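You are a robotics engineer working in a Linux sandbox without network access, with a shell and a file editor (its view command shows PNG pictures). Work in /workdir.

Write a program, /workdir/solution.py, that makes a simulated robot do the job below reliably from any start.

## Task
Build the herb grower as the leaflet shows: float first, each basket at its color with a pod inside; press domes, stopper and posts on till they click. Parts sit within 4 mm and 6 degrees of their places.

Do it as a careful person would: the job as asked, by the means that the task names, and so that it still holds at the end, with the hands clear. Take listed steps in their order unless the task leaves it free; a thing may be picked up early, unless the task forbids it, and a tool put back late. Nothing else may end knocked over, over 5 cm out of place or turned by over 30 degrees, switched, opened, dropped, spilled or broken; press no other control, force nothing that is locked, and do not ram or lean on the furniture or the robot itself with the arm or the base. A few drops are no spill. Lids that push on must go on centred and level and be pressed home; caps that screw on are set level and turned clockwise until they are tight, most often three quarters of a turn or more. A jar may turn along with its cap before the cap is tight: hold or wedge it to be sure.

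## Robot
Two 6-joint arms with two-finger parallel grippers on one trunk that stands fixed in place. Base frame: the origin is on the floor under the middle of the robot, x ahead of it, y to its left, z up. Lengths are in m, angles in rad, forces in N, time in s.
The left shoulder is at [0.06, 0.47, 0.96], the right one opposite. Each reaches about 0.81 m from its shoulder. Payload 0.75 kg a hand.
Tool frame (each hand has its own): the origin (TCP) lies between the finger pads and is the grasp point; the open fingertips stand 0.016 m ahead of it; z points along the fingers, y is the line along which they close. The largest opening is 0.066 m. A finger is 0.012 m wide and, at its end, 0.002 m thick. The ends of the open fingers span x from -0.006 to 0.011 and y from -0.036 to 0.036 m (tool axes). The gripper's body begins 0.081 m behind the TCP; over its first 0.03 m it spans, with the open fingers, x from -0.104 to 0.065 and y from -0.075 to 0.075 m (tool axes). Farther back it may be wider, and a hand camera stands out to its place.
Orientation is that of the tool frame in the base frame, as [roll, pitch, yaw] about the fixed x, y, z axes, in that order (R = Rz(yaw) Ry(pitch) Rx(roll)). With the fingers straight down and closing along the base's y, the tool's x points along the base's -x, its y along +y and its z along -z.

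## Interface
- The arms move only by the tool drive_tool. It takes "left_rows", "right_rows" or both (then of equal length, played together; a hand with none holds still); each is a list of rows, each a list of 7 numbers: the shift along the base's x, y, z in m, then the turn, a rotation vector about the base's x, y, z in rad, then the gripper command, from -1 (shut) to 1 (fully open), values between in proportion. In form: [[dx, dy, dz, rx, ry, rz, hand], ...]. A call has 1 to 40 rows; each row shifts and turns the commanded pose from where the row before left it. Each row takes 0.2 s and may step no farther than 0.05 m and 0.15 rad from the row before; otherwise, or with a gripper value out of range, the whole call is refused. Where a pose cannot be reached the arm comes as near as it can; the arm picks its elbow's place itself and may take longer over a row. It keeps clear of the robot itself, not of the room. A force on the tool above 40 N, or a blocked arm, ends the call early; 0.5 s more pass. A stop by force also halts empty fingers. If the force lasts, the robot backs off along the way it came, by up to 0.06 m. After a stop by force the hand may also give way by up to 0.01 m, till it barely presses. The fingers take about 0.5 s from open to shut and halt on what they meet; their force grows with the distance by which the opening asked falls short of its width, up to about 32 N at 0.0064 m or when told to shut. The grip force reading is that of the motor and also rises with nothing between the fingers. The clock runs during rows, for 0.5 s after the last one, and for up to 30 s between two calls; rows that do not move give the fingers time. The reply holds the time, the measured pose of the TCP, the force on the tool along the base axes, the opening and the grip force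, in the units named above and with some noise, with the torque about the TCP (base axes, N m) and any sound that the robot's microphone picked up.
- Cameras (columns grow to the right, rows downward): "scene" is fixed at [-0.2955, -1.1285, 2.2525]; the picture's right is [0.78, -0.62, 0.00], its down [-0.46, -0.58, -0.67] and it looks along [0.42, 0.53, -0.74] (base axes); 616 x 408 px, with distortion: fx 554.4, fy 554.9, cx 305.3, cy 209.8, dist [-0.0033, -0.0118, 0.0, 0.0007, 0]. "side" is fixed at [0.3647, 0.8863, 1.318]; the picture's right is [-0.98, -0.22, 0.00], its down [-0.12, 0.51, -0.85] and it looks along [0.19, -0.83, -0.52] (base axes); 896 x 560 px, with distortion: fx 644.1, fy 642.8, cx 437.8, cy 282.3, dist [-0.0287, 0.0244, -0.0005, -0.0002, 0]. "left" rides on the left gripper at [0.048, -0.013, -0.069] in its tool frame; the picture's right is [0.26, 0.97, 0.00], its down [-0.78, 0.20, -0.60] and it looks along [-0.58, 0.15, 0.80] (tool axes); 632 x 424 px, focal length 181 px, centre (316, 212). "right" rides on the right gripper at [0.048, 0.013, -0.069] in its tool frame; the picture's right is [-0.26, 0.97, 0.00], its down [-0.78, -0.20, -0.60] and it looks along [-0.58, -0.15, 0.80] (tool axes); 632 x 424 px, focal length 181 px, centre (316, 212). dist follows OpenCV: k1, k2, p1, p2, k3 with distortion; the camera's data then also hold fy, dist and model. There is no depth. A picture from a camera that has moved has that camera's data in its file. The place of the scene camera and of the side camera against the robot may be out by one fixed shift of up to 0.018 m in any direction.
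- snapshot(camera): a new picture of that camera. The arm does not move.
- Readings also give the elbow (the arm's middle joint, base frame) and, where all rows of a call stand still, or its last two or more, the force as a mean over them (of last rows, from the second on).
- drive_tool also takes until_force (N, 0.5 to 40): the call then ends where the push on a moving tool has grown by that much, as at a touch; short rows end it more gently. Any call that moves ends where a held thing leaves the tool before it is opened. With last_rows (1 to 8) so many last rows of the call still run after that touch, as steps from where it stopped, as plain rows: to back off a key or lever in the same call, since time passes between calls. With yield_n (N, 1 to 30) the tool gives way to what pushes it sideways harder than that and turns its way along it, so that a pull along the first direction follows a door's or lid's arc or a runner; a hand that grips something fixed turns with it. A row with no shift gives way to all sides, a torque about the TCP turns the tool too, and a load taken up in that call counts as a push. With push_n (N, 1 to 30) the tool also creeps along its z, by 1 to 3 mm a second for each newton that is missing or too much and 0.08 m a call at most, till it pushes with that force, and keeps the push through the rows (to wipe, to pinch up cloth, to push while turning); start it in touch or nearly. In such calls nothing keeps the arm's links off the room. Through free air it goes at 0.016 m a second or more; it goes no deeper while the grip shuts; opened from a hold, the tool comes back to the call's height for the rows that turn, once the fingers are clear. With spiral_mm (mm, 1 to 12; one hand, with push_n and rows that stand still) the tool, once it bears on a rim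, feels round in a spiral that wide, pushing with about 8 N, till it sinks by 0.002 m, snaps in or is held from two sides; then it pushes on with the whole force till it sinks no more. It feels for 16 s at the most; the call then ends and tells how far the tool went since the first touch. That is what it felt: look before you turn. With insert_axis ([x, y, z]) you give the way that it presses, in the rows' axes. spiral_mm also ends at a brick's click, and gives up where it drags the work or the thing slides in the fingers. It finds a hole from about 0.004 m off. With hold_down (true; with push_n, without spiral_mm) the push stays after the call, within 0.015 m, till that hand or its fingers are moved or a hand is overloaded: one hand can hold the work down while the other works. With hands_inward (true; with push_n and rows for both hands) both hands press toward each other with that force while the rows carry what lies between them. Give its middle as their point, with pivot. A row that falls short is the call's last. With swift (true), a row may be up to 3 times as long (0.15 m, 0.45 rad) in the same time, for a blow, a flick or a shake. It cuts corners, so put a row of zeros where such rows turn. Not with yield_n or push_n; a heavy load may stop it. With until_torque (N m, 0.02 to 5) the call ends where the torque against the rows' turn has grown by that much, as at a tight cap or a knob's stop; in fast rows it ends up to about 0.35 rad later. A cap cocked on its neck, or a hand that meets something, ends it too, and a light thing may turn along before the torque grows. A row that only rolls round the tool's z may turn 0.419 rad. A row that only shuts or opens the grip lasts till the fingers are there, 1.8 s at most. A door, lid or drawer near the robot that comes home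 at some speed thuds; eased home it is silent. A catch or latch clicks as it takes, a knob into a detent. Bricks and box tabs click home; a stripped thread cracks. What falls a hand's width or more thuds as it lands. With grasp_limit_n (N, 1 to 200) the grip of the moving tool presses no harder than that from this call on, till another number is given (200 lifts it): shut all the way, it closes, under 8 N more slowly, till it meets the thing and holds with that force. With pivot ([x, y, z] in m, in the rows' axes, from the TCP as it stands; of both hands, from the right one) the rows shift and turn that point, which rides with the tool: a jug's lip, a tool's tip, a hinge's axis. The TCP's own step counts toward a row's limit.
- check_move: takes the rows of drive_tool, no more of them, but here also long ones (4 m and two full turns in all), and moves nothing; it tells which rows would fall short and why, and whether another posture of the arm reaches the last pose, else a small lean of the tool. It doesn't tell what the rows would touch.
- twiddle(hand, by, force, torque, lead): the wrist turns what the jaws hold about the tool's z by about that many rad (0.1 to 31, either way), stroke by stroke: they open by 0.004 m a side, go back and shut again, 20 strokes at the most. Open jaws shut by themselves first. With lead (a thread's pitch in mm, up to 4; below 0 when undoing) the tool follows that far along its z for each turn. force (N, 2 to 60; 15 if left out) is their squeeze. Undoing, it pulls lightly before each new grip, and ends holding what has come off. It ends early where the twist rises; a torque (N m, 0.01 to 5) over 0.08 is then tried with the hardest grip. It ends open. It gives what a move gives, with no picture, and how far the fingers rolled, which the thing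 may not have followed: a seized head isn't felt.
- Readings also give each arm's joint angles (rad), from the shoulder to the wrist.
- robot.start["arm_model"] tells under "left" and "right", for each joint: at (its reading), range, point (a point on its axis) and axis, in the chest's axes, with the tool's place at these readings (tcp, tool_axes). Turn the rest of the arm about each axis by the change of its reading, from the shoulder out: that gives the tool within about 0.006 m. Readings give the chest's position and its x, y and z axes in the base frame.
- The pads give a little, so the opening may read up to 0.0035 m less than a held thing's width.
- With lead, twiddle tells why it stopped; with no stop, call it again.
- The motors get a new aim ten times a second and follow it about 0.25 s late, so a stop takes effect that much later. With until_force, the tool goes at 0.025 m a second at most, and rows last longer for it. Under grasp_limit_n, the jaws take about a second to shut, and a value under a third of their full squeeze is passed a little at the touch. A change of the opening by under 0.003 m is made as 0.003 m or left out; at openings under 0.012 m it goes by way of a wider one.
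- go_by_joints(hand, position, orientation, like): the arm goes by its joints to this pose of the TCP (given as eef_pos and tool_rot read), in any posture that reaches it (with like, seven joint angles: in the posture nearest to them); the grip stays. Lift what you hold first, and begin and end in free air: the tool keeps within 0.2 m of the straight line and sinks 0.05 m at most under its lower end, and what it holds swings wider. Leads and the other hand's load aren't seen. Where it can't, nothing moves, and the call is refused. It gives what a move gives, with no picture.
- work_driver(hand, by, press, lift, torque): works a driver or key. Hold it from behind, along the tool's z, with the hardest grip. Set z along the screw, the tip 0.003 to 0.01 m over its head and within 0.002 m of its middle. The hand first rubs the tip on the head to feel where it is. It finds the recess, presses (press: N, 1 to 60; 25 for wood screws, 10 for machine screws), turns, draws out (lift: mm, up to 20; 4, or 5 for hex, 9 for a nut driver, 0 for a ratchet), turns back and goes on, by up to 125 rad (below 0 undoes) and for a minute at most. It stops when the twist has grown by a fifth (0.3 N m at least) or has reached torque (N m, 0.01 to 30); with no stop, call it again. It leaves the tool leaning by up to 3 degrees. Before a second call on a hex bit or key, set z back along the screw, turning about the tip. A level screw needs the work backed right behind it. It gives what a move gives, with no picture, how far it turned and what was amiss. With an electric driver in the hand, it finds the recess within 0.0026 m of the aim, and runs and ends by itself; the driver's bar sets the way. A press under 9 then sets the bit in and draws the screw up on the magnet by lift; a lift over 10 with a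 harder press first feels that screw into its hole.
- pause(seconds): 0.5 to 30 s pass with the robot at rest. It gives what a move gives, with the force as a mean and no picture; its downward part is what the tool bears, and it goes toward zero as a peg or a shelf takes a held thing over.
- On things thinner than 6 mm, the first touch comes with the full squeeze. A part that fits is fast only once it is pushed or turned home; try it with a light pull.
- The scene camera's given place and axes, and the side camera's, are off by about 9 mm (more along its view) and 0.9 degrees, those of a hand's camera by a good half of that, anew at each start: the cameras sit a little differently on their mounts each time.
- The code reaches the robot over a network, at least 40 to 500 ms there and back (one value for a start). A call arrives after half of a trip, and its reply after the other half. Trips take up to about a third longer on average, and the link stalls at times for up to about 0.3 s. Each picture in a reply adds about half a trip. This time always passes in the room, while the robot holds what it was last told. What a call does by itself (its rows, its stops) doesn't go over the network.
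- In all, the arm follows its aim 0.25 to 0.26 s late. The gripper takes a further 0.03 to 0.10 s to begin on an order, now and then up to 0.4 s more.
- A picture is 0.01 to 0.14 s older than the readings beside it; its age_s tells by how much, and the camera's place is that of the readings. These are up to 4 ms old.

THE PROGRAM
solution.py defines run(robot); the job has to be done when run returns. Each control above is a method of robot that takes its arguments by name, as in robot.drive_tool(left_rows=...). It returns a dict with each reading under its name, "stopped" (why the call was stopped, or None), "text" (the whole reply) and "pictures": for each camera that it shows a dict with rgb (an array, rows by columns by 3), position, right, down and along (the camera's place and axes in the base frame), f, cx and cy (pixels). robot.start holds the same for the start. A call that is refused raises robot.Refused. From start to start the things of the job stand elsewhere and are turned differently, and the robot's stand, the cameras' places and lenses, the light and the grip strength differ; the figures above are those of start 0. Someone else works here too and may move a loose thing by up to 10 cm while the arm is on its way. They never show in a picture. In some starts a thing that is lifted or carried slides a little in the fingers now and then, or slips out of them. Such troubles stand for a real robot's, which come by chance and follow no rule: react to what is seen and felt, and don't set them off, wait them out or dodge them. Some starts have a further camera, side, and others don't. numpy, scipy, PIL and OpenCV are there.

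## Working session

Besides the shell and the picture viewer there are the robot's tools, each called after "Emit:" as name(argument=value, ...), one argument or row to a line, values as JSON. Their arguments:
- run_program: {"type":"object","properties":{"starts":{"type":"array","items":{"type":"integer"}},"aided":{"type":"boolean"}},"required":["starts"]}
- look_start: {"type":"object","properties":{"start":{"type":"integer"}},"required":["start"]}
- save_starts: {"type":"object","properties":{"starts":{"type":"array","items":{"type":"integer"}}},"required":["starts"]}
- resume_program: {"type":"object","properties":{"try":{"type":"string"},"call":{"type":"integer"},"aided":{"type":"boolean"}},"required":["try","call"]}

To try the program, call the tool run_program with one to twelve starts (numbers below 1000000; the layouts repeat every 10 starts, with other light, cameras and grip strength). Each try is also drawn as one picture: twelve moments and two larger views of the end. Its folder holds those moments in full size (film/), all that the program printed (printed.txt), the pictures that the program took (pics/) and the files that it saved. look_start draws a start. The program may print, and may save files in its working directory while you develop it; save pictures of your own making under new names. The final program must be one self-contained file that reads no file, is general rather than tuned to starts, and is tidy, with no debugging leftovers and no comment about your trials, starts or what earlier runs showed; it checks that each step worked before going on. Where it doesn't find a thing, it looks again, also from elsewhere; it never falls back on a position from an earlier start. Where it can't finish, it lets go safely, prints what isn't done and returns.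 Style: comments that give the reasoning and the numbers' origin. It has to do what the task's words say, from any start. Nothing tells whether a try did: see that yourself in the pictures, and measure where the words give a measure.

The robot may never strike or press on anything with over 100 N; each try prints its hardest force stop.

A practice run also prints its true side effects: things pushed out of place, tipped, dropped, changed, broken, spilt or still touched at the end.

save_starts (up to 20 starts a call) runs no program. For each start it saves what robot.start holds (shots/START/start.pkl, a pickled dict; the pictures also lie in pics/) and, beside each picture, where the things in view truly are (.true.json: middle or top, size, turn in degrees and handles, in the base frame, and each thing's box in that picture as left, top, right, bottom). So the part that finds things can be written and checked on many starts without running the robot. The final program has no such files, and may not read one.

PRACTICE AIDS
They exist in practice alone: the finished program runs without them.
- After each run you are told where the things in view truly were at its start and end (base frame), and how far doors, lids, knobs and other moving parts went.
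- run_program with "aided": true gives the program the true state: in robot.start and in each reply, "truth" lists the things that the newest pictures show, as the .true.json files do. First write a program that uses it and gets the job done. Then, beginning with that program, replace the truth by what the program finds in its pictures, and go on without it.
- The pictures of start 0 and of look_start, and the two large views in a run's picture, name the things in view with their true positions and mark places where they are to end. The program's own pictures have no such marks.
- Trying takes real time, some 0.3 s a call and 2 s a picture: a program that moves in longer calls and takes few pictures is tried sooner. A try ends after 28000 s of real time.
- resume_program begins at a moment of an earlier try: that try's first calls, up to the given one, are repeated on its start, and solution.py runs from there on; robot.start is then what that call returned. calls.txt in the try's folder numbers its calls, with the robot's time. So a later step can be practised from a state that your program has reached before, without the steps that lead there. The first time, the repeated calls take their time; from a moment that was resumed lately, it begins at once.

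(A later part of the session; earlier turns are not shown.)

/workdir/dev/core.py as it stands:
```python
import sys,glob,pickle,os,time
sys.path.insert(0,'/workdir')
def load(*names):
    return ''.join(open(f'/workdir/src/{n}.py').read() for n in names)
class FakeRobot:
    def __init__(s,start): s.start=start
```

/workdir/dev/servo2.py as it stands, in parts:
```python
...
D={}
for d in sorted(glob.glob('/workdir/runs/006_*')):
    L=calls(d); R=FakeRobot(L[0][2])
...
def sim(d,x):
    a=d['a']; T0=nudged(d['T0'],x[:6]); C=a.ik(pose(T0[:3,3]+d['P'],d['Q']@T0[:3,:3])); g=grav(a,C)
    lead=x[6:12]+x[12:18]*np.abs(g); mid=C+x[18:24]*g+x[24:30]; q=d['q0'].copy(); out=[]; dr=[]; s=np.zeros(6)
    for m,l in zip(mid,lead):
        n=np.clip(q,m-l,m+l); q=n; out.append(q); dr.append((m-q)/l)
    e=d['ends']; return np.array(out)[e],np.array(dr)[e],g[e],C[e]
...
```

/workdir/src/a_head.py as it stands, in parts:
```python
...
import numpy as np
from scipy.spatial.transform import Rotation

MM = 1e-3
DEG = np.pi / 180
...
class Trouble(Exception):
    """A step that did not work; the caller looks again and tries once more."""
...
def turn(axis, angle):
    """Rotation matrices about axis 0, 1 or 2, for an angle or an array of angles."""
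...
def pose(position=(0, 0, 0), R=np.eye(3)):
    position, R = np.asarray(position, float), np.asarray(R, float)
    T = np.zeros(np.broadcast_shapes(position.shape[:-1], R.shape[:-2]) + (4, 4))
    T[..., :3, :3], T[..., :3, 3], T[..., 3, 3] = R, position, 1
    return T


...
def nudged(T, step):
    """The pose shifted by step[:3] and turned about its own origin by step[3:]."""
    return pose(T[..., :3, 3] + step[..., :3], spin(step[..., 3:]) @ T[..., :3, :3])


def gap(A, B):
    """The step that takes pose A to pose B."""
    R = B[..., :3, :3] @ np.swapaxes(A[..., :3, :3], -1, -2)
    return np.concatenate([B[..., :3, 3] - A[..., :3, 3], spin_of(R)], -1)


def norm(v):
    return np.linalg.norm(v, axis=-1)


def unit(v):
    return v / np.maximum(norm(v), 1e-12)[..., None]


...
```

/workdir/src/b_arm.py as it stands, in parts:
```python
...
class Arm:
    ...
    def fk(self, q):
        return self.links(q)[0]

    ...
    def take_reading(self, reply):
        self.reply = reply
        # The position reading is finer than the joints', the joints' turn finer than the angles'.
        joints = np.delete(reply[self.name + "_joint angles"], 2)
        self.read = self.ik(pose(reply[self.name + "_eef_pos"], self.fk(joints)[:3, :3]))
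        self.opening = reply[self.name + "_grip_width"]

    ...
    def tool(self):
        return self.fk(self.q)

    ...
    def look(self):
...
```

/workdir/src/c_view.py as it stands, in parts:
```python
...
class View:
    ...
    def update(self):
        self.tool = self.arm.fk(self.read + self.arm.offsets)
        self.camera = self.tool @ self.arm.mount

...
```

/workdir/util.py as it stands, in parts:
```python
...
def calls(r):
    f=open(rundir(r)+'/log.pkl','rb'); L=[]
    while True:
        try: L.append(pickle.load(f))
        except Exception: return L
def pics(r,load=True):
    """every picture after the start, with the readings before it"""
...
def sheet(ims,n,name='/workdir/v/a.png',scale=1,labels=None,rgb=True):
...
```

```bash
cd /workdir/dev && cat >> servo2.py <<'EOF'
print('------')
for k in [('0','left'),('1','right')]:
  d=D[k]; a=d['a']; q,dr,g,C=sim(d,d['x']); E=gap(a.fk(q),a.fk(d['reads']))*1000
  print(E.std(0),[round(np.corrcoef(E[1:,j],E[:-1,j])[0,1],2) for j in range(6)])
EOF
python servo2.py | sed -n '/------/,$p'; sed -n 1,12p /workdir/runs/006_start0/calls.txt | cut -c1-300; python - <<'EOF'
import sys; sys.path.insert(0,'/workdir')
from util import *
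L=calls('/workdir/runs/006_start0')
print(L[20][2]['text']); print(L[20][2].keys()); print(np.array(L[20][1]['left_rows']) if 'left_rows' in L[20][1] else L[20][1])
print(L[21][2]['text']); print(L[21][2].keys())
for i in range(15,30): print(L[i][0], len(L[i][1].get('left_rows',[])), L[i][2].get('time_s'), round(L[i][2]['wall']-L[i-1][2]['wall'],2))
print(L[-1][2]['wall']-L[0][2]['wall'])
for s in '0128':
    L=calls('/workdir/runs/006_start'+s); print(L[0][2]['wall'],L[-1][2]['wall'])
EOF
```

```text
------
[0.5 0.7 0.8 2.4 2.8 3. ] [np.float64(0.0), np.float64(0.26), np.float64(-0.23), np.float64(-0.01), np.float64(-0.06), np.float64(0.04)]
[0.8 0.8 1.  2.1 2.5 3.1] [np.float64(0.03), np.float64(0.11), np.float64(0.17), np.float64(0.01), np.float64(0.01), np.float64(-0.05)]
1 1.3 s drive_tool
2 7.2 s drive_tool
3 8.6 s drive_tool
4 12.2 s drive_tool
5 15.6 s drive_tool
6 15.9 s snapshot
7 20.1 s drive_tool
8 20.4 s snapshot
9 24.3 s drive_tool
10 24.6 s snapshot
11 28.8 s drive_tool
12 29.1 s snapshot
taken
dict_keys(['stopped', 'text', 'taken', 'truth', 'pictures', 'wall', 'cpu'])
{'camera': 'left'}
time_s: 57.4
left_eef_pos: [0.4476, 0.13, 1.0191]
left_tool_rot: [3.133, 0.005, -2.348]
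left_wrist_force: [-15.9, 14.6, -7.6]
left_ft_torque: [-0.1, -0.31, 0.01]
left_grip_width: 0.066
left_grip_force: 0.1
left_joint angles: [0.723, 0.613, 0.0, 0.798, -0.005, 1.74, 1.515]
left_elbow: [0.2259, 0.324, 1.1709]
right_eef_pos: [0.2777, -0.5589, 1.0808]
right_tool_rot: [-3.138, 0.009, 2.847]
right_wrist_force: [1.1, -0.7, 0.0]
right_ft_torque: [-0.02, 0.04, 0.01]
right_grip_width: 0.066
right_grip_force: 0.0
right_joint angles: [-0.384, -0.414, 0.0, 1.911, -0.003, 1.635, -0.089]
right_elbow: [-0.0011, -0.4451, 1.2592]
left joints allow a turn about the tool's z of: [4.538, -1.396]
chest position: [0.0001, 0.0001, 0.96]
chest axes: [[1.0, 0.0, 0.0], [0.0, 1.0, 0.0], [0.0, 0.0, 1.0]]
dict_keys(['stopped', 'text', 'time_s', 'left_eef_pos', 'left_tool_rot', 'left_wrist_force', 'left_ft_torque', 'left_grip_width', 'left_grip_force', 'left_joint angles', 'left_elbow', 'right_eef_pos', 'right_tool_rot', 'right_wrist_force', 'right_ft_torque', 'right_grip_width', 'right_grip_force', 'right_joint angles', 'right_elbow', "left joints allow a turn about the tool's z of", 'chest position', 'chest axes', 'truth', 'pictures', 'wall', 'cpu'])
drive_tool 22 41.2 4.44
snapshot 0 None 1.3
drive_tool 28 48.1 5.4
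snapshot 0 None 1.34
drive_tool 16 52.5 3.85
snapshot 0 None 0.92
drive_tool 18 57.4 3.96
snapshot 0 None 1.25
drive_tool 14 61.4 3.46
snapshot 0 None 0.97
drive_tool 15 65.7 3.45
snapshot 0 None 1.17
drive_tool 14 69.7 3.08
snapshot 0 None 0.92
drive_tool 4 71.8 1.58
296.4762923717499
1798527143.2037475 1798527439.68004
1798527143.5435166 1798527420.3475592
1798527141.9241374 1798527403.9619823
1798527142.6115596 1798527438.834224
```

```bash
cd /workdir/dev && cat >> servo2.py <<'EOF'
print('======')
EE=[];S=[];N=[];Qr=[];DR=[]
for k,d in D.items():
  a=d['a']; q,dr,g,C=sim(d,d['x']); E=gap(a.fk(q),a.fk(d['reads']))*1000; e=d['ends']
  T=pose(d['P'],d['Q']); st=[gap(T[e-i-1],T[e-i])*1000 for i in (1,2,3)]
  EE.append(E); S.append(np.concatenate(st,1)); N.append(np.diff(np.r_[0,e])); Qr.append((d['reads']-q)*1000); DR.append(dr)
EE=np.vstack(EE);S=np.vstack(S);N=np.concatenate(N);Qr=np.vstack(Qr);DR=np.vstack(DR)
np.set_printoptions(precision=2)
print('corr with last step',[np.corrcoef(EE[:,j],np.sign(S[:,j]))[0,1].round(2) for j in range(6)])
for lo,hi in[(0,4),(4,6),(6,10),(10,20),(20,50)]:
  m=(N>=lo)&(N<hi); print(lo,hi,m.sum(),EE[m].std(0), Qr[m].std(0))
from scipy.stats import kurtosis
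print(kurtosis(EE)); print(np.corrcoef(EE.T)); print(np.corrcoef(Qr.T))
# same moves in different runs: the survey rows are nearly the same
A=[gap(D[s,'left']['a'].fk(sim(D[s,'left'],D[s,'left']['x'])[0]),D[s,'left']['a'].fk(D[s,'left']['reads']))[:12]*1000 for s in '0128']
for i in range(2,12): print(*[x[i] for x in A])
EOF
python servo2.py | sed -n '/======/,$p'
```

```text
======
corr with last step [np.float64(-0.1), np.float64(-0.04), np.float64(0.02), np.float64(-0.18), np.float64(-0.28), np.float64(-0.23)]
0 4 34 [0.45 0.55 0.62 2.15 2.63 2.91] [1.54 1.63 3.31 2.81 4.   4.01]
4 6 88 [0.77 0.61 0.9  2.5  3.41 2.68] [1.48 2.01 4.14 2.85 4.08 3.15]
6 10 77 [0.75 0.66 1.36 2.35 3.27 2.56] [1.53 2.68 4.42 2.49 4.06 3.41]
10 20 123 [0.63 0.69 0.93 2.2  2.96 2.62] [1.96 2.63 4.06 2.42 3.67 3.96]
20 50 44 [0.53 0.86 0.83 2.38 2.7  3.43] [2.81 2.04 3.15 2.75 2.63 4.07]
[ 0.5   1.97 16.74 -0.09  0.95 -0.26]
[[ 1.    0.    0.34  0.08 -0.42 -0.07]
 [ 0.    1.    0.09  0.27 -0.    0.11]
 [ 0.34  0.09  1.    0.12 -0.52  0.02]
 [ 0.08  0.27  0.12  1.   -0.06 -0.12]
 [-0.42 -0.   -0.52 -0.06  1.   -0.02]
 [-0.07  0.11  0.02 -0.12 -0.02  1.  ]]
[[ 1.   -0.12  0.09 -0.41 -0.    0.55]
 [-0.12  1.   -0.64  0.07  0.49 -0.03]
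 [ 0.09 -0.64  1.   -0.12 -0.75  0.07]
 [-0.41  0.07 -0.12  1.    0.08 -0.51]
 [-0.    0.49 -0.75  0.08  1.   -0.01]
 [ 0.55 -0.03  0.07 -0.51 -0.01  1.  ]]
[ 0.28  0.21 -0.29 -1.32 -1.02  3.78] [ 0.28 -0.16 -0.75  1.41  2.18  2.69] [ 0.69  1.61 -1.76 -0.11  4.57  3.01] [-0.2   0.62 -0.54  0.12  0.81  4.17]
[ 0.07 -0.31 -0.94 -1.96 -0.68  2.88] [-0.95 -0.39 -2.02 -0.45  0.18 -4.21] [ 0.6   0.28 -2.47  0.64  3.66 -0.11] [-0.91  0.42 -0.03 -2.43  0.19  1.56]
[0.48 0.15 1.07 0.16 1.19 6.75] [ 1.07 -0.36 -2.28  1.29  0.05 -3.11] [ 0.79  0.42 -1.89 -1.98  0.38 -1.43] [-0.9  -0.29  1.33 -1.62 -0.14  1.24]
[ 0.32  0.34 -0.47 -1.02 -1.93  0.71] [-0.25  0.16  0.24  1.94 -0.07 -0.45] [-0.7   0.09 -0.8  -1.19  1.81  2.62] [ 0.56  0.17  0.43 -0.69 -0.12  2.74]
[ 0.18 -0.43  0.75  0.52 -1.11 -2.48] [ 0.22 -0.98  0.2  -5.67 -0.51  1.42] [ 0.02  0.18 -0.54 -2.36  1.76  3.7 ] [-0.43  0.06 -0.83 -1.03  2.21  2.73]
[ 0.68 -0.17  2.39  0.05 -5.54 -1.01] [ 0.14 -0.08  1.61 -1.32  1.03 -0.87] [ 0.41  0.11  0.99 -1.52 -1.17  1.88] [ 0.4   0.02  0.69 -0.98 -3.24  0.7 ]
[-0.38 -0.19 -0.57 -0.8  -0.56  5.42] [-0.08 -0.59 -0.12  0.15 -0.07 -0.69] [ 0.22  0.44 -0.57 -0.11  1.77  4.08] [ 0.01 -0.08  0.05  1.39  0.76  3.63]
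[-0.21 -0.08 -0.05  0.38  1.53 -2.3 ] [-0.53 -0.12 -1.06  3.15  3.35  2.86] [-1.02  1.02 -1.51  1.65  6.56  0.24] [ 1.12 -0.52  1.78 -1.81 -4.86  3.57]
[-0.43  0.22  0.11  2.39 -0.97 -1.84] [ 0.54  0.22 -0.98  0.66  1.6   2.39] [ 0.16 -1.17 -0.94 -4.04  3.51  0.11] [ 0.5  -0.67  0.04  2.38 -7.39  2.08]
[ 0.68  0.99 -0.29  3.69  1.48  0.25] [-0.53 -0.57  0.22 -4.76 -2.12  2.98] [-0.41 -0.87  0.   -1.12  0.65 -1.24] [ 0.98 -0.51  0.22  4.46  0.69  3.98]
```

```bash
cd /workdir && python - <<'EOF'
from util import *
P=pics('/workdir/runs/006_start8')
print(len(P),[p['cam'][0] for p in P])
L=[p for p in P if p['cam']=='left'][:10]; R=[p for p in P if p['cam']=='right'][:10]
sheet([p['rgb'] for p in L+R],4,scale=0.75,labels=range(20))
EOF
```

```text
48 ['l', 'l', 'l', 'l', 'l', 'l', 'l', 'l', 'l', 'l', 'l', 'l', 'l', 'l', 'l', 'l', 'l', 'l', 'l', 'l', 'l', 'l', 'l', 'l', 'l', 'l', 'r', 'r', 'r', 'r', 'r', 'r', 'r', 'r', 'r', 'r', 'r', 'r', 'r', 'r', 'r', 'r', 'r', 'r', 'r', 'r', 'r', 'r']
```

View /workdir/v/a.png

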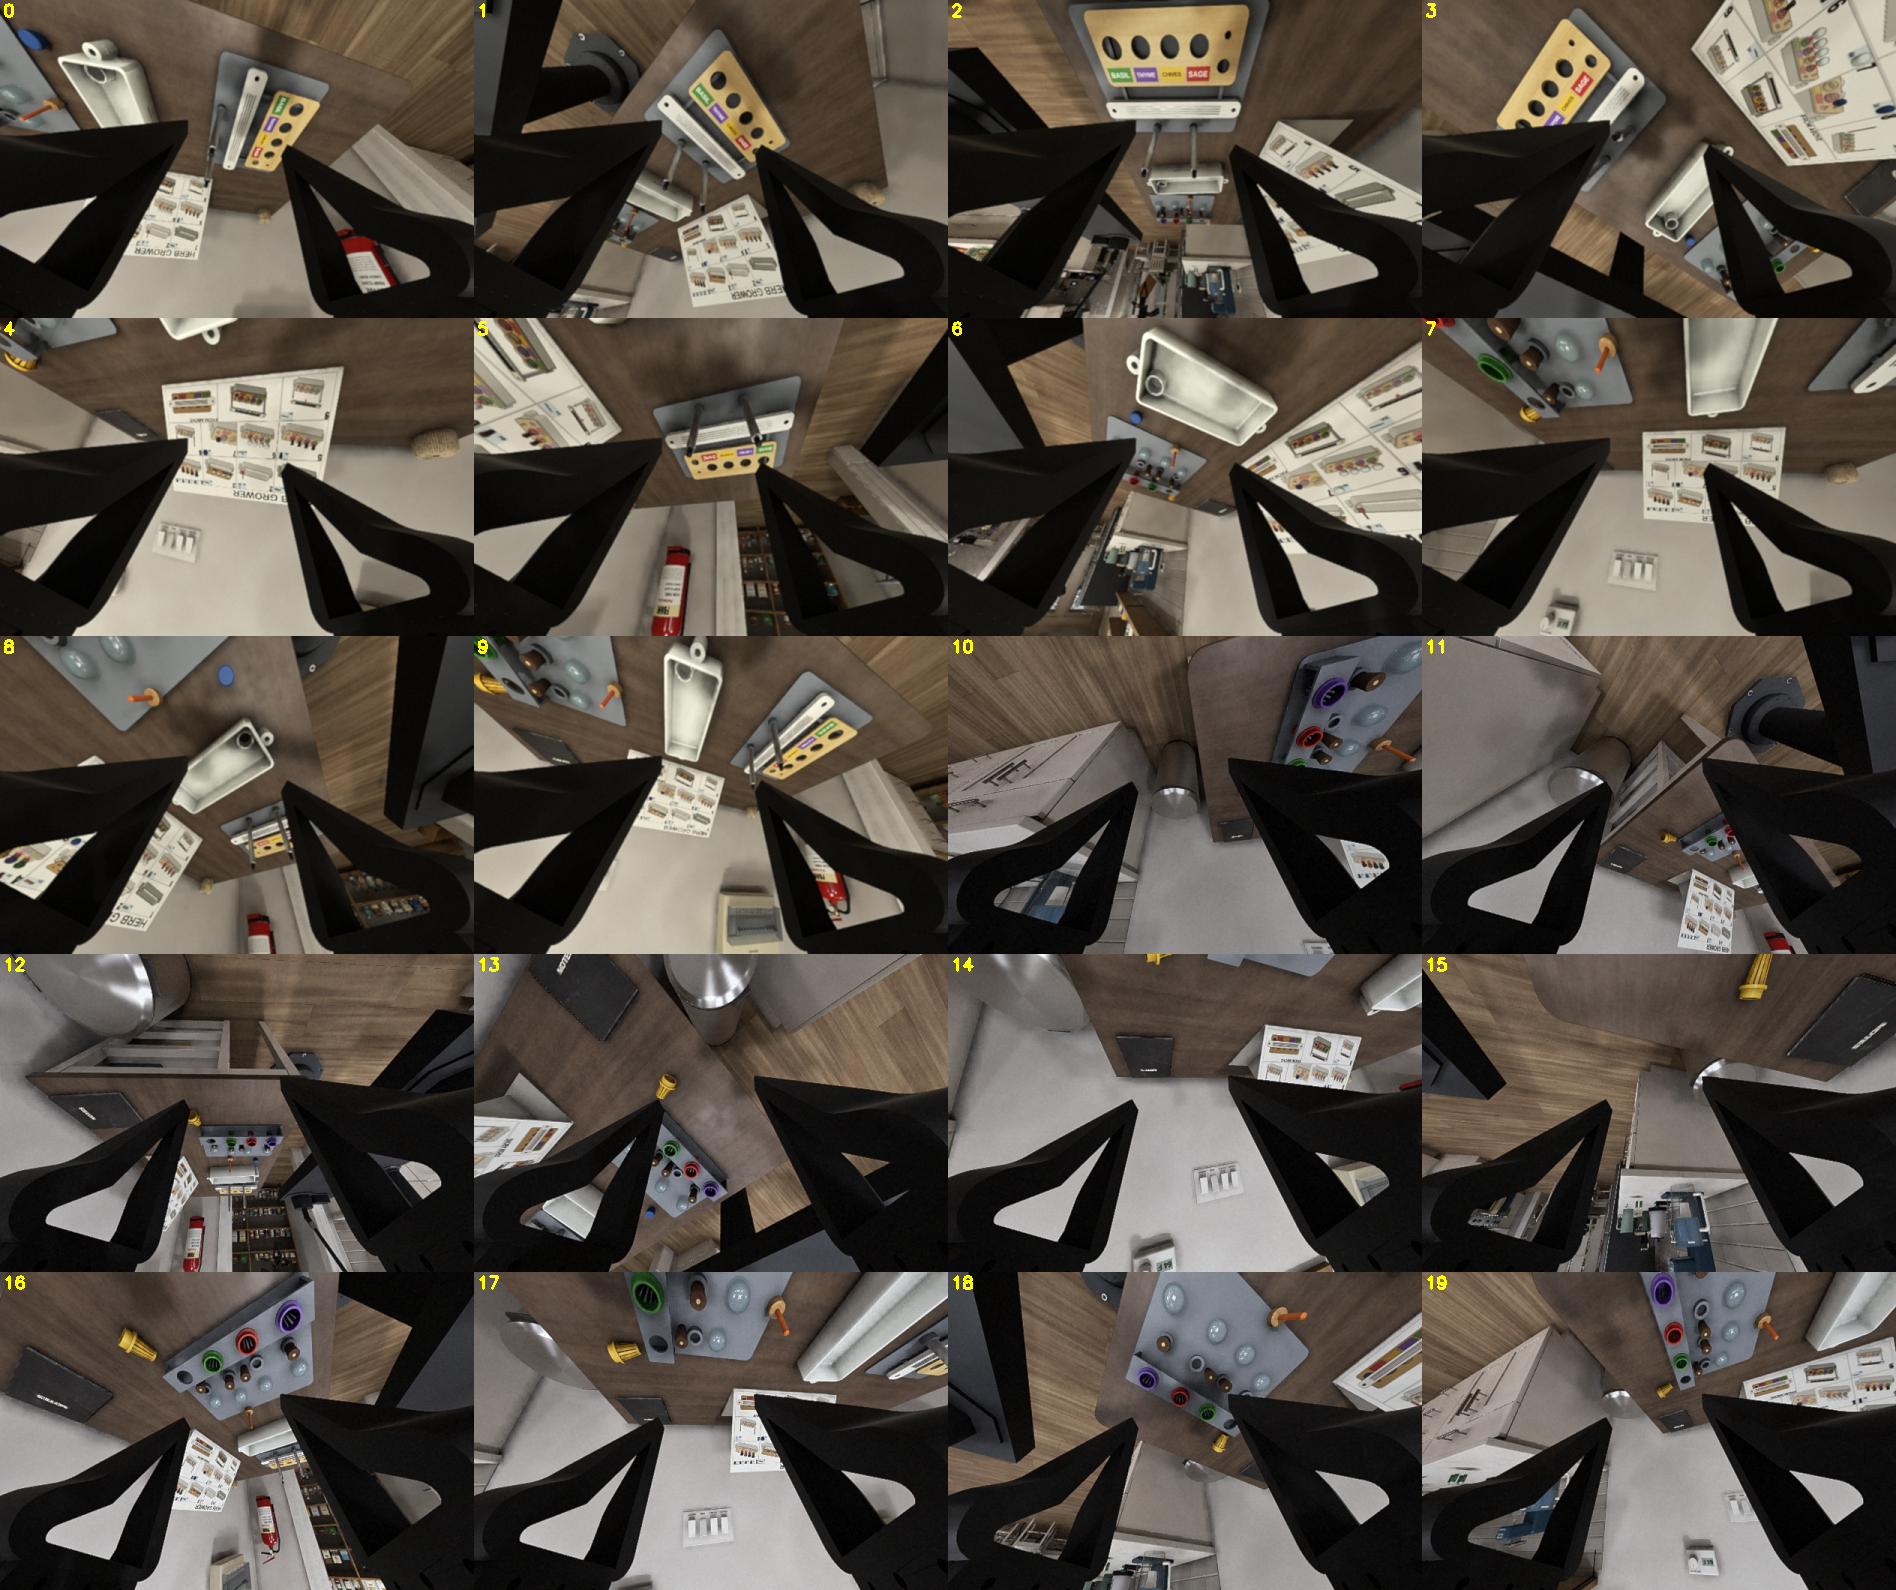

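```bash
cd /workdir && cat > src/d_calib.py <<'EOF'


# ---------------------------------------------------------------- calibration

def features(view):
    """Rays (camera axes) and descriptors of a picture's corners, leaving out the black fingers."""
    grey = cv2.cvtColor(view.rgb, cv2.COLOR_RGB2GRAY)
    fingers = cv2.morphologyEx((grey < 28).astype(np.uint8), cv2.MORPH_OPEN, np.ones((7, 7)))
    sift = cv2.SIFT_create(1500, contrastThreshold=0.015, enable_precise_upscale=True)
    points, looks = sift.detectAndCompute(grey, 1 - cv2.dilate(fingers, np.ones((15, 15))))
    if len(points) < 20:
        return np.zeros((0, 3)), np.zeros((0, 128))
    flat = (np.array([p.pt for p in points]) - view.centre) / view.f
    return np.c_[flat, np.ones(len(flat))], np.sqrt(looks / looks.sum(1, keepdims=True))


def tracks_of(views):
    """Corners that are seen in several pictures: each sighting's picture, corner number and ray."""
    found = [features(view) for view in views]
    first = np.cumsum([0] + [len(rays) for rays, _ in found])
    links = []
    for i, j in itertools.combinations(range(len(views)), 2):
        (rays_i, looks_i), (rays_j, looks_j) = found[i], found[j]
        if min(len(rays_i), len(rays_j)) == 0 or views[i].camera[:3, 2] @ views[j].camera[:3, 2] < 0.3:
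            continue
        alike = looks_i @ looks_j.T
        second, best = np.sqrt(np.maximum(2 - 2 * np.partition(alike, -2, 1)[:, -2:], 0)).T
        match = alike.argmax(1)
        mine = np.flatnonzero((best < 0.75 * second) & (alike.argmax(0)[match] == np.arange(len(match))))
        if len(mine) >= 12:
            _, agree = cv2.findEssentialMat(rays_i[mine, :2], rays_j[match[mine], :2], np.eye(3),
                                            cv2.USAC_MAGSAC, 0.999, 0.8 / views[i].f)
            if agree is not None and agree.sum() >= 12:
                mine = mine[agree.ravel() > 0]
                links.append(np.c_[first[i] + mine, first[j] + match[mine]])
    if not links:
        raise Trouble("the pictures have nothing in common")
    links = np.vstack(links)
    graph = coo_matrix((np.ones(len(links)), links.T), shape=(first[-1],) * 2)
    corner = connected_components(graph, directed=False)[1]
    picture = np.repeat(np.arange(len(views)), np.diff(first))
    pictures_each = np.bincount(np.unique(np.c_[corner, picture], axis=0)[:, 0])
    keep = ((pictures_each == np.bincount(corner)) & (pictures_each >= 2))[corner]
    return picture[keep], np.unique(corner[keep], return_inverse=True)[1], np.vstack([r for r, _ in found])[keep]


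def calibrate(arms, views):
    """Finds each arm's joint offsets and camera mount from what the pictures have in common
    (a bundle adjustment). Returns the corners' places and their typical misfit in pixels."""
    picture, corner, rays = tracks_of(views)
    count, f = corner.max() + 1, views[0].f
    reads = np.array([view.read for view in views])
    # The errors to expect by the robot's description: joints, then the mount's place and turn.
    spread = np.tile([0.02, 0.02, 0.02, 0.03, 0.03, 0.07] + [7 * MM] * 3 + [0.5 * DEG] * 3, len(arms))

    def cameras(x):
        T = np.zeros((len(views), 4, 4))
        for arm, own in zip(arms, x.reshape(-1, 12)):
            mine = np.array([view.arm is arm for view in views])
            T[mine] = arm.fk(reads[mine] + own[:6]) @ nudged(arm.stated_mount, own[6:])
        return T[picture]

    def summed(values):
        total = np.zeros((count,) + values.shape[1:])
        np.add.at(total, corner, values)
        return total

    def misfit(T, places):
        local = ((places[corner] - T[:, :3, 3])[:, None] @ T[:, :3, :3])[:, 0]
        return f * (local[:, :2] / np.maximum(local[:, 2:], 0.02) - rays[:, :2]), local[:, 2]

    x, weight = np.zeros(len(spread)), np.ones(len(picture))
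    for trust in np.geomspace(10, 0.35, 14):        # pixels; beyond it a sighting counts less and less
        T = cameras(x)
        along = unit((T[:, :3, :3] @ rays[..., None])[..., 0])
        across, depth = np.eye(3) - along[:, :, None] * along[:, None, :], np.ones(len(picture))
        for _ in range(2):                          # where the rays meet, near ones counting more
            A = across * ((weight + 1e-6) / np.maximum(depth, 0.05) ** 2)[:, None, None]
            places = np.linalg.solve(summed(A) + 1e-9 * np.eye(3), summed(A @ T[:, :3, 3:]))[..., 0]
            error, depth = misfit(T, places)
        usable = summed(1.0 * ((depth < 0.06) | (depth > 5)))[corner] == 0
        weight = usable / (1 + (norm(error) / trust) ** 2) ** 2
        w = np.sqrt(weight)[:, None, None] / trust
        by_x = w * np.stack([misfit(cameras(x + d), places)[0] - error for d in 1e-6 * np.eye(len(x))], -1) / 1e-6
        by_place = w * np.stack([misfit(T, places + d)[0] - error for d in 1e-6 * np.eye(3)], -1) / 1e-6
        # The corners' own places are eliminated from the equations (Schur complement).
        J = np.concatenate([by_x, w * error[..., None]], -1)
        mixed = summed(by_place.transpose(0, 2, 1) @ J)
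        own = np.linalg.solve(summed(by_place.transpose(0, 2, 1) @ by_place) + 1e-3 * np.eye(3), mixed)
        H = np.einsum("nai,naj->ij", J, J) - np.einsum("nai,naj->ij", mixed, own)
        x = x - np.linalg.solve(H[:-1, :-1] + np.diag(spread ** -2.0), H[:-1, -1] + x / spread ** 2)
    for arm, own in zip(arms, x.reshape(-1, 12)):
        arm.offsets, arm.mount = own[:6], nudged(arm.stated_mount, own[6:])
    for view in views:
        view.update()
    sure = (summed(1.0 * (weight > 0.2)) >= 3) & (summed(1.0 * (weight < 0.02)) == 0)
    return places[sure], np.median(norm(error[usable]))
EOF
sed -i 's/^from scipy.spatial.transform import Rotation/from scipy.sparse import coo_matrix\nfrom scipy.sparse.csgraph import connected_components\nfrom scipy.spatial.transform import Rotation/' src/a_head.py
cat >> dev/core.py <<'EOF'
def replay(G,d):
    """arms and all hand views of a logged run; G = globals with the program loaded"""
    import util
    L=util.calls(d); R=FakeRobot(L[0][2]); arms={h:G['Arm'](R,h) for h in('left','right')}; V=[]
    for p in util.pics(d):
        if p['cam'] not in arms: continue
        a=arms[p['cam']]; a.take_reading(p['read']); R.snapshot=lambda camera,p=p:{'pictures':{camera:p}}
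        v=a.look(); v.call=p['call']; v.truth=p['truth']; V.append(v)
    return list(arms.values()),V,L
EOF
cat > dev/cal1.py <<'EOF'
from core import *
from util import *
exec(load('a_head','b_arm','c_view','d_calib'))
np.set_printoptions(precision=1)
for d in sorted(glob.glob('/workdir/runs/006_*')):
    arms,V,L=replay(globals(),d)
    S=[v for a in arms for v in [v for v in V if v.arm is a][:10]]
    res=[]
    for name,views in(('all',V),('survey',S)):
        for a in arms: a.offsets=np.zeros(6); a.mount=a.stated_mount
        for v in V: v.update()
        t=time.time(); X,e=calibrate(arms,views)
        tz=X[(abs(X[:,2]-.74)<.006)&(X[:,0]>.3)&(X[:,0]<.9)][:,2]
        print(d[-1],name,len(X),round(e,2),'t',round(time.time()-t,1),'table',len(tz),np.median(tz).round(4))
        for a in arms: print('    ',a.offsets*1000,gap(a.stated_mount,a.mount)*1000)
        for v in V: v.update()
        res.append([(v.tool,v.camera,v.arm.name) for v in V if v.tool[2,3]<0.9])
    for h in('left','right'):
        print('   diff tool',h,np.array([gap(a[0],b[0]) for a,b in zip(*res) if a[2]==h]).mean(0)*1000,' cam',np.array([gap(a[1],b[1]) for a,b in zip(*res) if a[2]==h]).mean(0)*1000)
EOF
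cd dev && python cal1.py
```

```text
0 all 420 0.15 t 8.5 table 10 0.7427
     [ -8.3  -6.9   4.3  12.6 -16.8  72. ] [-8.7  6.6  9.6  6.1 -4.3 -1.4]
     [  3.7  -0.9  -6.7   2.7 -20.4 -13.2] [-4.1  2.7  3.4  2.8  4.3 -0.5]
0 survey 61 0.13 t 2.1 table 0 nan
     [ -8.6  -6.4   3.1  12.7 -16.4  71.7] [-8.9  6.8  9.2  6.6 -3.5 -1.4]
     [  4.3   0.6  -8.4   2.4 -19.8 -12.7] [-4.7  2.4  3.3  2.6  4.7 -0.5]
   diff tool left [ 0.3  0.1  0.1 -0.1 -0.2  0. ]  cam [ 0.4  0.3  0.5 -0.2  0.5 -0.1]
   diff tool right [ 0.1  0.4 -0.3 -0.4  0.4  0.2]  cam [ 0.6  0.4 -0.  -0.4  0.7  0.3]
1 all 259 0.17 t 9.6 table 2 0.7403
     [-8.5 -8.8  1.4 20.7  2.8 24.9] [ 4.7 -1.2  0.4  6.6  1.  -0.4]
     [  2.5  -3.7  -5.5  -6.4  -3.7 -27.4] [ 9.3  7.1 -0.4  3.5 -0.7 -0.8]
1 survey 36 0.14 t 2.6 table 0 nan
     [ -7.4 -10.6   2.2  21.    2.5  23.7] [ 5.1 -0.9  1.   6.9 -0.1 -0.4]
     [  3.3 -10.4  -1.4  -6.9  -3.8 -26.7] [11.3  6.7  2.4  3.3 -3.  -0.7]
   diff tool left [-0.2 -0.6  0.7 -0.4 -1.1 -2.1]  cam [-0.4 -0.1 -0.1 -1.  -1.9 -2.1]
   diff tool right [-0.7  0.   2.3  0.8 -2.6  0.3]  cam [-1.5 -1.1 -1.   2.1 -4.2  0.3]
2 all 389 0.16 t 7.3 table 0 nan
     [ 17.3  -3.    1.  -57.1 -17.8  53.8] [-1.  -1.1 -0.7  0.5  4.1 -0.7]
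     [-12.8  -0.2  -9.   41.2  -4.6  -1.3] [-5.4  2.2 -8.   3.9  6.9 -0.3]
2 survey 43 0.12 t 2.2 table 0 nan
     [ 18.    5.9  -8.2 -57.3 -17.4  52.2] [-0.5 -1.6 -1.4  1.7  4.5 -0.7]
     [-17.5   2.9 -14.   41.8  -2.5  -4.4] [-4.4 -0.8 -5.2  0.9  5.9 -0.1]
   diff tool left [ 1.3 -0.8 -2.2  0.5 -0.  -2.3]  cam [ 0.6 -0.9 -1.6 -0.2  0.6 -2.6]
   diff tool right [ 1.4 -2.2 -0.2  0.   0.  -1.7]  cam [ 2.6 -4.5 -3.2  2.7  0.7 -1.3]
8 all 333 0.19 t 12.5 table 2 0.7409
     [  1.8   0.2   1.6 -11.1  -3.5 -14.6] [-2.5  0.   5.4 -5.4 -2.3  0.3]
     [ 11.9   2.7  -1.6 -26.9 -11.4 -29. ] [-1.9  4.7  3.3  5.5  0.9 -0.8]
8 survey 78 0.14 t 2.4 table 0 nan
     [  0.6   0.7   0.4 -11.2  -2.3 -14.9] [-2.8  0.2  5.2 -5.  -1.8  0.3]
     [ 12.7   3.2  -0.4 -26.5 -12.8 -28.5] [-3.1  4.8  2.2  5.5  1.7 -0.9]
   diff tool left [0.2 0.5 0.1 0.2 0.4 1. ]  cam [0.4 0.5 0.3 0.  0.9 1. ]
   diff tool right [-0.5  0.3 -0.7  0.1  0.6  0.3]  cam [ 0.3  0.9  0.7 -0.3  1.2  0.3]
numpy/_core/fromnumeric.py:3860: RuntimeWarning: Mean of empty slice.
  return _methods._mean(a, axis=axis, dtype=dtype,
numpy/_core/_methods.py:144: RuntimeWarning: invalid value encountered in scalar divide
  ret = ret.dtype.type(ret / rcount)
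```

```bash
cd /workdir && python - <<'EOF'
from util import *
ims=[]
for s,idx in(('0',[35,37]),('2',[35,37]),('8',[37,41])):
    P=pics('/workdir/runs/006_start'+s); R=[p for p in P if p['cam']=='right'][10:]
    ims+=[R[1]['rgb'],R[3]['rgb']]
sheet([i[:300] for i in ims],2,scale=1.55)
EOF
```

```text
(no output)
```

View /workdir/v/a.png

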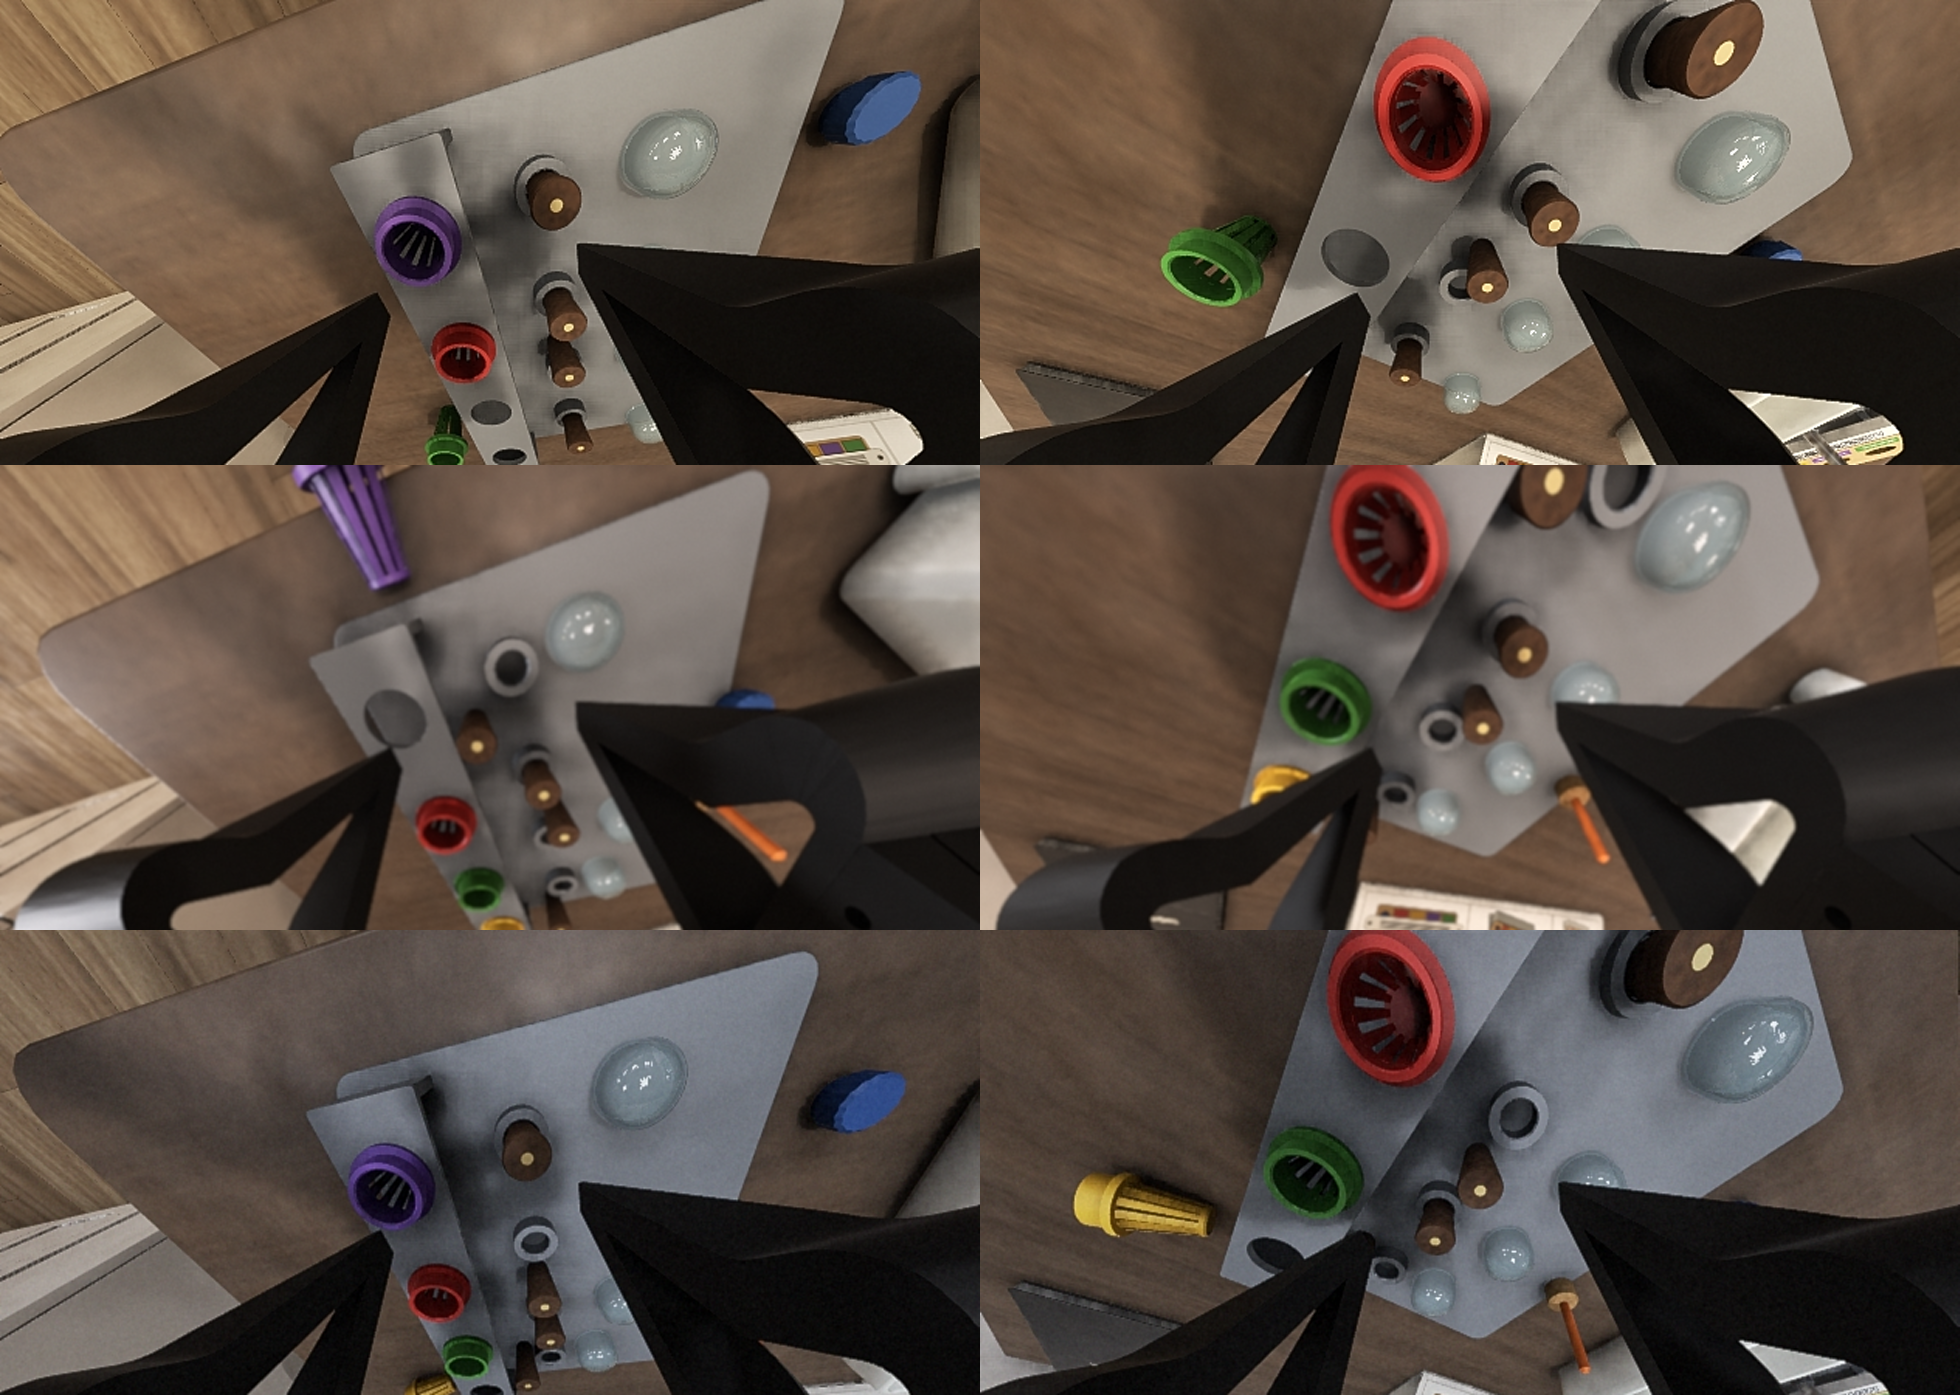

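```bash
cd /workdir/dev && cat > mkset.py <<'EOF'
# calibrates logged runs with all their pictures and stores the result
from core import *
from util import *
exec(load('a_head','b_arm','c_view','d_calib'))
np.set_printoptions(precision=1)
for d in sys.argv[1:]:
    arms,V,L=replay(globals(),d); arms=[a for a in arms if any(v.arm is a for v in V)]
    t=time.time(); X,e=calibrate(arms,V[:70]); print(d,len(V),len(X),e,time.time()-t)
    for a in arms: print('    ',a.offsets*1000,gap(a.stated_mount,a.mount)*1000)
    pickle.dump({a.name:(a.offsets,a.mount) for a in arms},open(d+'/cal.pkl','wb'))
EOF
cat >> core.py <<'EOF'
def calibrated(G,d,name='cal.pkl'):
    if '/' not in d: d='/workdir/runs/'+d
    arms,V,L=replay(G,d); C=pickle.load(open(d+'/'+name,'rb'))
    for a in arms:
        if a.name in C: a.offsets,a.mount=C[a.name]
    for v in V: v.update()
    T={}
    for t in L[0][2].get('truth',[]): T.setdefault(t['name'],[]).append(t)
    return arms,V,T
EOF
python mkset.py /workdir/runs/006_* /workdir/runs/003_start0 /workdir/runs/005_start0; python - <<'EOF'
from core import *
from util import *
for r in (3,5):
    P=pics(r,False); print(r,[(i,p['cam'][0],np.round(p['position'],2).tolist()) for i,p in enumerate(P)])
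print(calls('/workdir/runs/006_start0')[0][2]['truth'][:4])
EOF
```

```text
/workdir/runs/006_start0 46 420 0.15252781634753165 8.982332229614258
     [ -8.3  -6.9   4.3  12.6 -16.8  72. ] [-8.7  6.6  9.6  6.1 -4.3 -1.4]
     [  3.7  -0.9  -6.7   2.7 -20.4 -13.2] [-4.1  2.7  3.4  2.8  4.3 -0.5]
/workdir/runs/006_start1 46 259 0.17043495961964344 10.544254541397095
     [-8.5 -8.8  1.4 20.7  2.8 24.9] [ 4.7 -1.2  0.4  6.6  1.  -0.4]
     [  2.5  -3.7  -5.5  -6.4  -3.7 -27.4] [ 9.3  7.1 -0.4  3.5 -0.7 -0.8]
/workdir/runs/006_start2 42 389 0.15896831181660903 7.117362976074219
     [ 17.3  -3.    1.  -57.1 -17.8  53.8] [-1.  -1.1 -0.7  0.5  4.1 -0.7]
     [-12.8  -0.2  -9.   41.2  -4.6  -1.3] [-5.4  2.2 -8.   3.9  6.9 -0.3]
/workdir/runs/006_start8 48 333 0.18683818581383282 12.337942600250244
     [  1.8   0.2   1.6 -11.1  -3.5 -14.6] [-2.5  0.   5.4 -5.4 -2.3  0.3]
     [ 11.9   2.7  -1.6 -26.9 -11.4 -29. ] [-1.9  4.7  3.3  5.5  0.9 -0.8]
/workdir/runs/003_start0 84 886 0.20699438956858116 16.562341928482056
     [ -8.6  -6.2   3.6  12.8 -17.   72. ] [-8.9  6.1  9.1  5.6 -3.3 -1.4]
     [  3.9   0.4  -8.5   3.2 -19.2 -12.9] [-3.8  2.3  3.7  3.   3.3 -0.4]
/workdir/runs/005_start0 37 395 0.1561285121668894 4.507946968078613
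     [ -9.3  -3.4   3.2  12.7 -18.1  71.8] [-9.   5.8  8.9  5.3 -2.6 -1.4]
     [  2.9  -2.2  -7.    3.9 -18.2 -12.9] [-4.2  3.   4.4  2.7  6.5 -0.5]
3 [(0, 'l', [0.34, 0.29, 1.11]), (1, 'l', [0.34, 0.29, 1.11]), (2, 'l', [0.34, 0.29, 1.11]), (3, 'l', [0.34, 0.29, 1.11]), (4, 'l', [0.34, 0.29, 1.11]), (5, 'l', [0.34, 0.29, 1.11]), (6, 'l', [0.39, 0.42, 1.06]), (7, 'l', [0.32, 0.04, 1.02]), (8, 'l', [0.44, 0.4, 1.06]), (9, 'l', [0.44, 0.15, 1.07]), (10, 'l', [0.41, 0.21, 1.07]), (11, 'l', [0.56, 0.35, 1.04]), (12, 'l', [0.48, 0.21, 1.07]), (13, 'l', [0.58, 0.38, 1.05]), (14, 'l', [0.63, 0.36, 1.02]), (15, 'l', [0.56, 0.25, 1.04]), (16, 'l', [0.53, 0.39, 1.06]), (17, 'l', [0.44, 0.18, 1.09]), (18, 'l', [0.43, 0.44, 1.06]), (19, 'l', [0.51, 0.23, 1.06]), (20, 'l', [0.5, 0.31, 1.05]), (21, 'l', [0.53, 0.31, 1.06]), (22, 'l', [0.34, 0.14, 1.05]), (23, 'l', [0.59, 0.4, 1.07]), (24, 'l', [0.46, 0.1, 1.02]), (25, 'l', [0.43, 0.05, 1.05]), (26, 'l', [0.43, 0.51, 1.02]), (27, 'l', [0.37, 0.17, 1.06]), (28, 'l', [0.45, 0.3, 1.02]), (29, 'l', [0.47, 0.11, 1.02]), (30, 'l', [0.49, 0.43, 1.03]), (31, 'l', [0.4, 0.14, 1.07]), (32, 'l', [0.48, 0.32, 1.02]), (33, 'l', [0.48, 0.1, 1.01]), (34, 'l', [0.36, 0.43, 1.03]), (35, 'l', [0.55, 0.36, 1.04]), (36, 'l', [0.44, 0.09, 1.08]), (37, 'l', [0.45, 0.35, 1.02]), (38, 'l', [0.54, 0.34, 1.02]), (39, 'l', [0.46, 0.34, 1.03]), (40, 'l', [0.38, 0.19, 1.04]), (41, 'l', [0.39, 0.39, 1.02]), (42, 's', [0.36, 0.89, 1.32]), (43, 's', [-0.3, -1.13, 2.25]), (44, 'r', [0.34, -0.28, 1.11]), (45, 'r', [0.34, -0.28, 1.11]), (46, 'r', [0.34, -0.28, 1.11]), (47, 'r', [0.34, -0.28, 1.11]), (48, 'r', [0.34, -0.28, 1.11]), (49, 'r', [0.34, -0.28, 1.11]), (50, 'r', [0.53, -0.13, 1.03]), (51, 'r', [0.44, -0.32, 1.02]), (52, 'r', [0.35, -0.15, 1.01]), (53, 'r', [0.32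, -0.3, 0.97]), (54, 'r', [0.39, -0.18, 0.98]), (55, 'r', [0.49, -0.29, 0.96]), (56, 'r', [0.34, -0.27, 1.02]), (57, 'r', [0.39, -0.09, 0.95]), (58, 'r', [0.52, -0.26, 1.01]), (59, 'r', [0.46, -0.18, 0.99]), (60, 'r', [0.49, -0.17, 0.96]), (61, 'r', [0.56, -0.36, 1.05]), (62, 'r', [0.51, -0.34, 0.92]), (63, 'r', [0.44, -0.35, 1.02]), (64, 'r', [0.43, -0.15, 0.99]), (65, 'r', [0.56, -0.2, 0.98]), (66, 'r', [0.44, -0.31, 0.99]), (67, 'r', [0.43, -0.17, 1.03]), (68, 'r', [0.52, -0.41, 1.02]), (69, 'r', [0.45, -0.1, 0.96]), (70, 'r', [0.38, -0.18, 0.97]), (71, 'r', [0.36, -0.32, 1.0]), (72, 'r', [0.47, -0.19, 0.96]), (73, 'r', [0.44, -0.08, 0.96]), (74, 'r', [0.39, -0.2, 0.97]), (75, 'r', [0.46, -0.19, 0.98]), (76, 'r', [0.41, -0.0, 0.98]), (77, 'r', [0.54, -0.16, 0.92]), (78, 'r', [0.35, -0.15, 1.0]), (79, 'r', [0.58, -0.32, 1.03]), (80, 'r', [0.45, -0.24, 0.94]), (81, 'r', [0.44, -0.05, 0.95]), (82, 'r', [0.55, -0.27, 0.92]), (83, 'r', [0.46, -0.17, 0.95]), (84, 'r', [0.34, -0.31, 1.01]), (85, 'r', [0.48, -0.15, 1.01]), (86, 's', [0.36, 0.89, 1.32]), (87, 's', [-0.3, -1.13, 2.25])]
5 [(0, 's', [0.36, 0.89, 1.32]), (1, 'l', [0.39, 0.53, 1.11]), (2, 's', [0.36, 0.89, 1.32]), (3, 'l', [0.45, 0.51, 1.11]), (4, 's', [0.36, 0.89, 1.32]), (5, 'l', [0.41, 0.6, 1.11]), (6, 's', [0.36, 0.89, 1.32]), (7, 'l', [0.39, 0.54, 1.06]), (8, 's', [0.36, 0.89, 1.32]), (9, 's', [0.36, 0.89, 1.32]), (10, 'l', [0.48, 0.58, 1.07]), (11, 's', [0.36, 0.89, 1.32]), (12, 's', [0.36, 0.89, 1.32]), (13, 'l', [0.46, 0.52, 1.04]), (14, 's', [0.36, 0.89, 1.32]), (15, 's', [0.36, 0.89, 1.32]), (16, 'l', [0.42, 0.6, 1.09]), (17, 's', [0.36, 0.89, 1.32]), (18, 'l', [0.35, 0.29, 1.09]), (19, 'l', [0.36, 0.11, 0.99]), (20, 'l', [0.34, 0.05, 0.9]), (21, 'l', [0.42, 0.04, 0.91]), (22, 'l', [0.48, 0.07, 0.91]), (23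, 'l', [0.54, 0.12, 0.87]), (24, 'l', [0.36, 0.11, 0.98]), (25, 'l', [0.35, 0.19, 1.06]), (26, 'l', [0.35, 0.41, 1.07]), (27, 'l', [0.4, 0.41, 0.9]), (28, 'l', [0.47, 0.42, 0.89]), (29, 'l', [0.53, 0.43, 0.88]), (30, 'l', [0.59, 0.43, 0.87]), (31, 'l', [0.5, 0.46, 0.9]), (32, 'l', [0.53, 0.49, 0.92]), (33, 'l', [0.35, 0.41, 1.07]), (34, 'r', [0.34, -0.29, 1.07]), (35, 'r', [0.39, -0.28, 0.94]), (36, 'r', [0.41, -0.31, 0.91]), (37, 'r', [0.48, -0.34, 0.91]), (38, 'r', [0.47, -0.24, 0.9]), (39, 'r', [0.41, -0.18, 0.88]), (40, 'r', [0.42, -0.2, 0.89]), (41, 'r', [0.39, -0.12, 0.89]), (42, 'r', [0.39, -0.12, 0.93]), (43, 'r', [0.49, -0.19, 0.93]), (44, 'r', [0.58, -0.26, 0.9]), (45, 'r', [0.63, -0.34, 0.89]), (46, 'r', [0.59, -0.39, 0.88]), (47, 'r', [0.45, -0.28, 1.01])]
[{'name': 'stoneware trough', 'centre': [0.559, 0.074, 0.773], 'size': [0.308, 0.11, 0.066], 'yaw': 27.0, 'tilt': 0, 'foot_top_z': [0.74, 0.806]}, {'name': 'level float', 'centre': [0.561, -0.13, 0.79], 'size': [0.027, 0.027, 0.085], 'yaw': -98.0, 'tilt': 0, 'foot_top_z': [0.748, 0.833]}, {'name': 'planting deck', 'centre': [0.571, 0.437, 0.761], 'size': [0.26, 0.11, 0.014], 'yaw': 0.0, 'tilt': 0, 'foot_top_z': [0.754, 0.768]}, {'name': 'green seed basket', 'centre': [0.665, -0.387, 0.769], 'size': [0.043, 0.043, 0.058], 'yaw': -19.0, 'tilt': 0, 'foot_top_z': [0.74, 0.798]}]
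```

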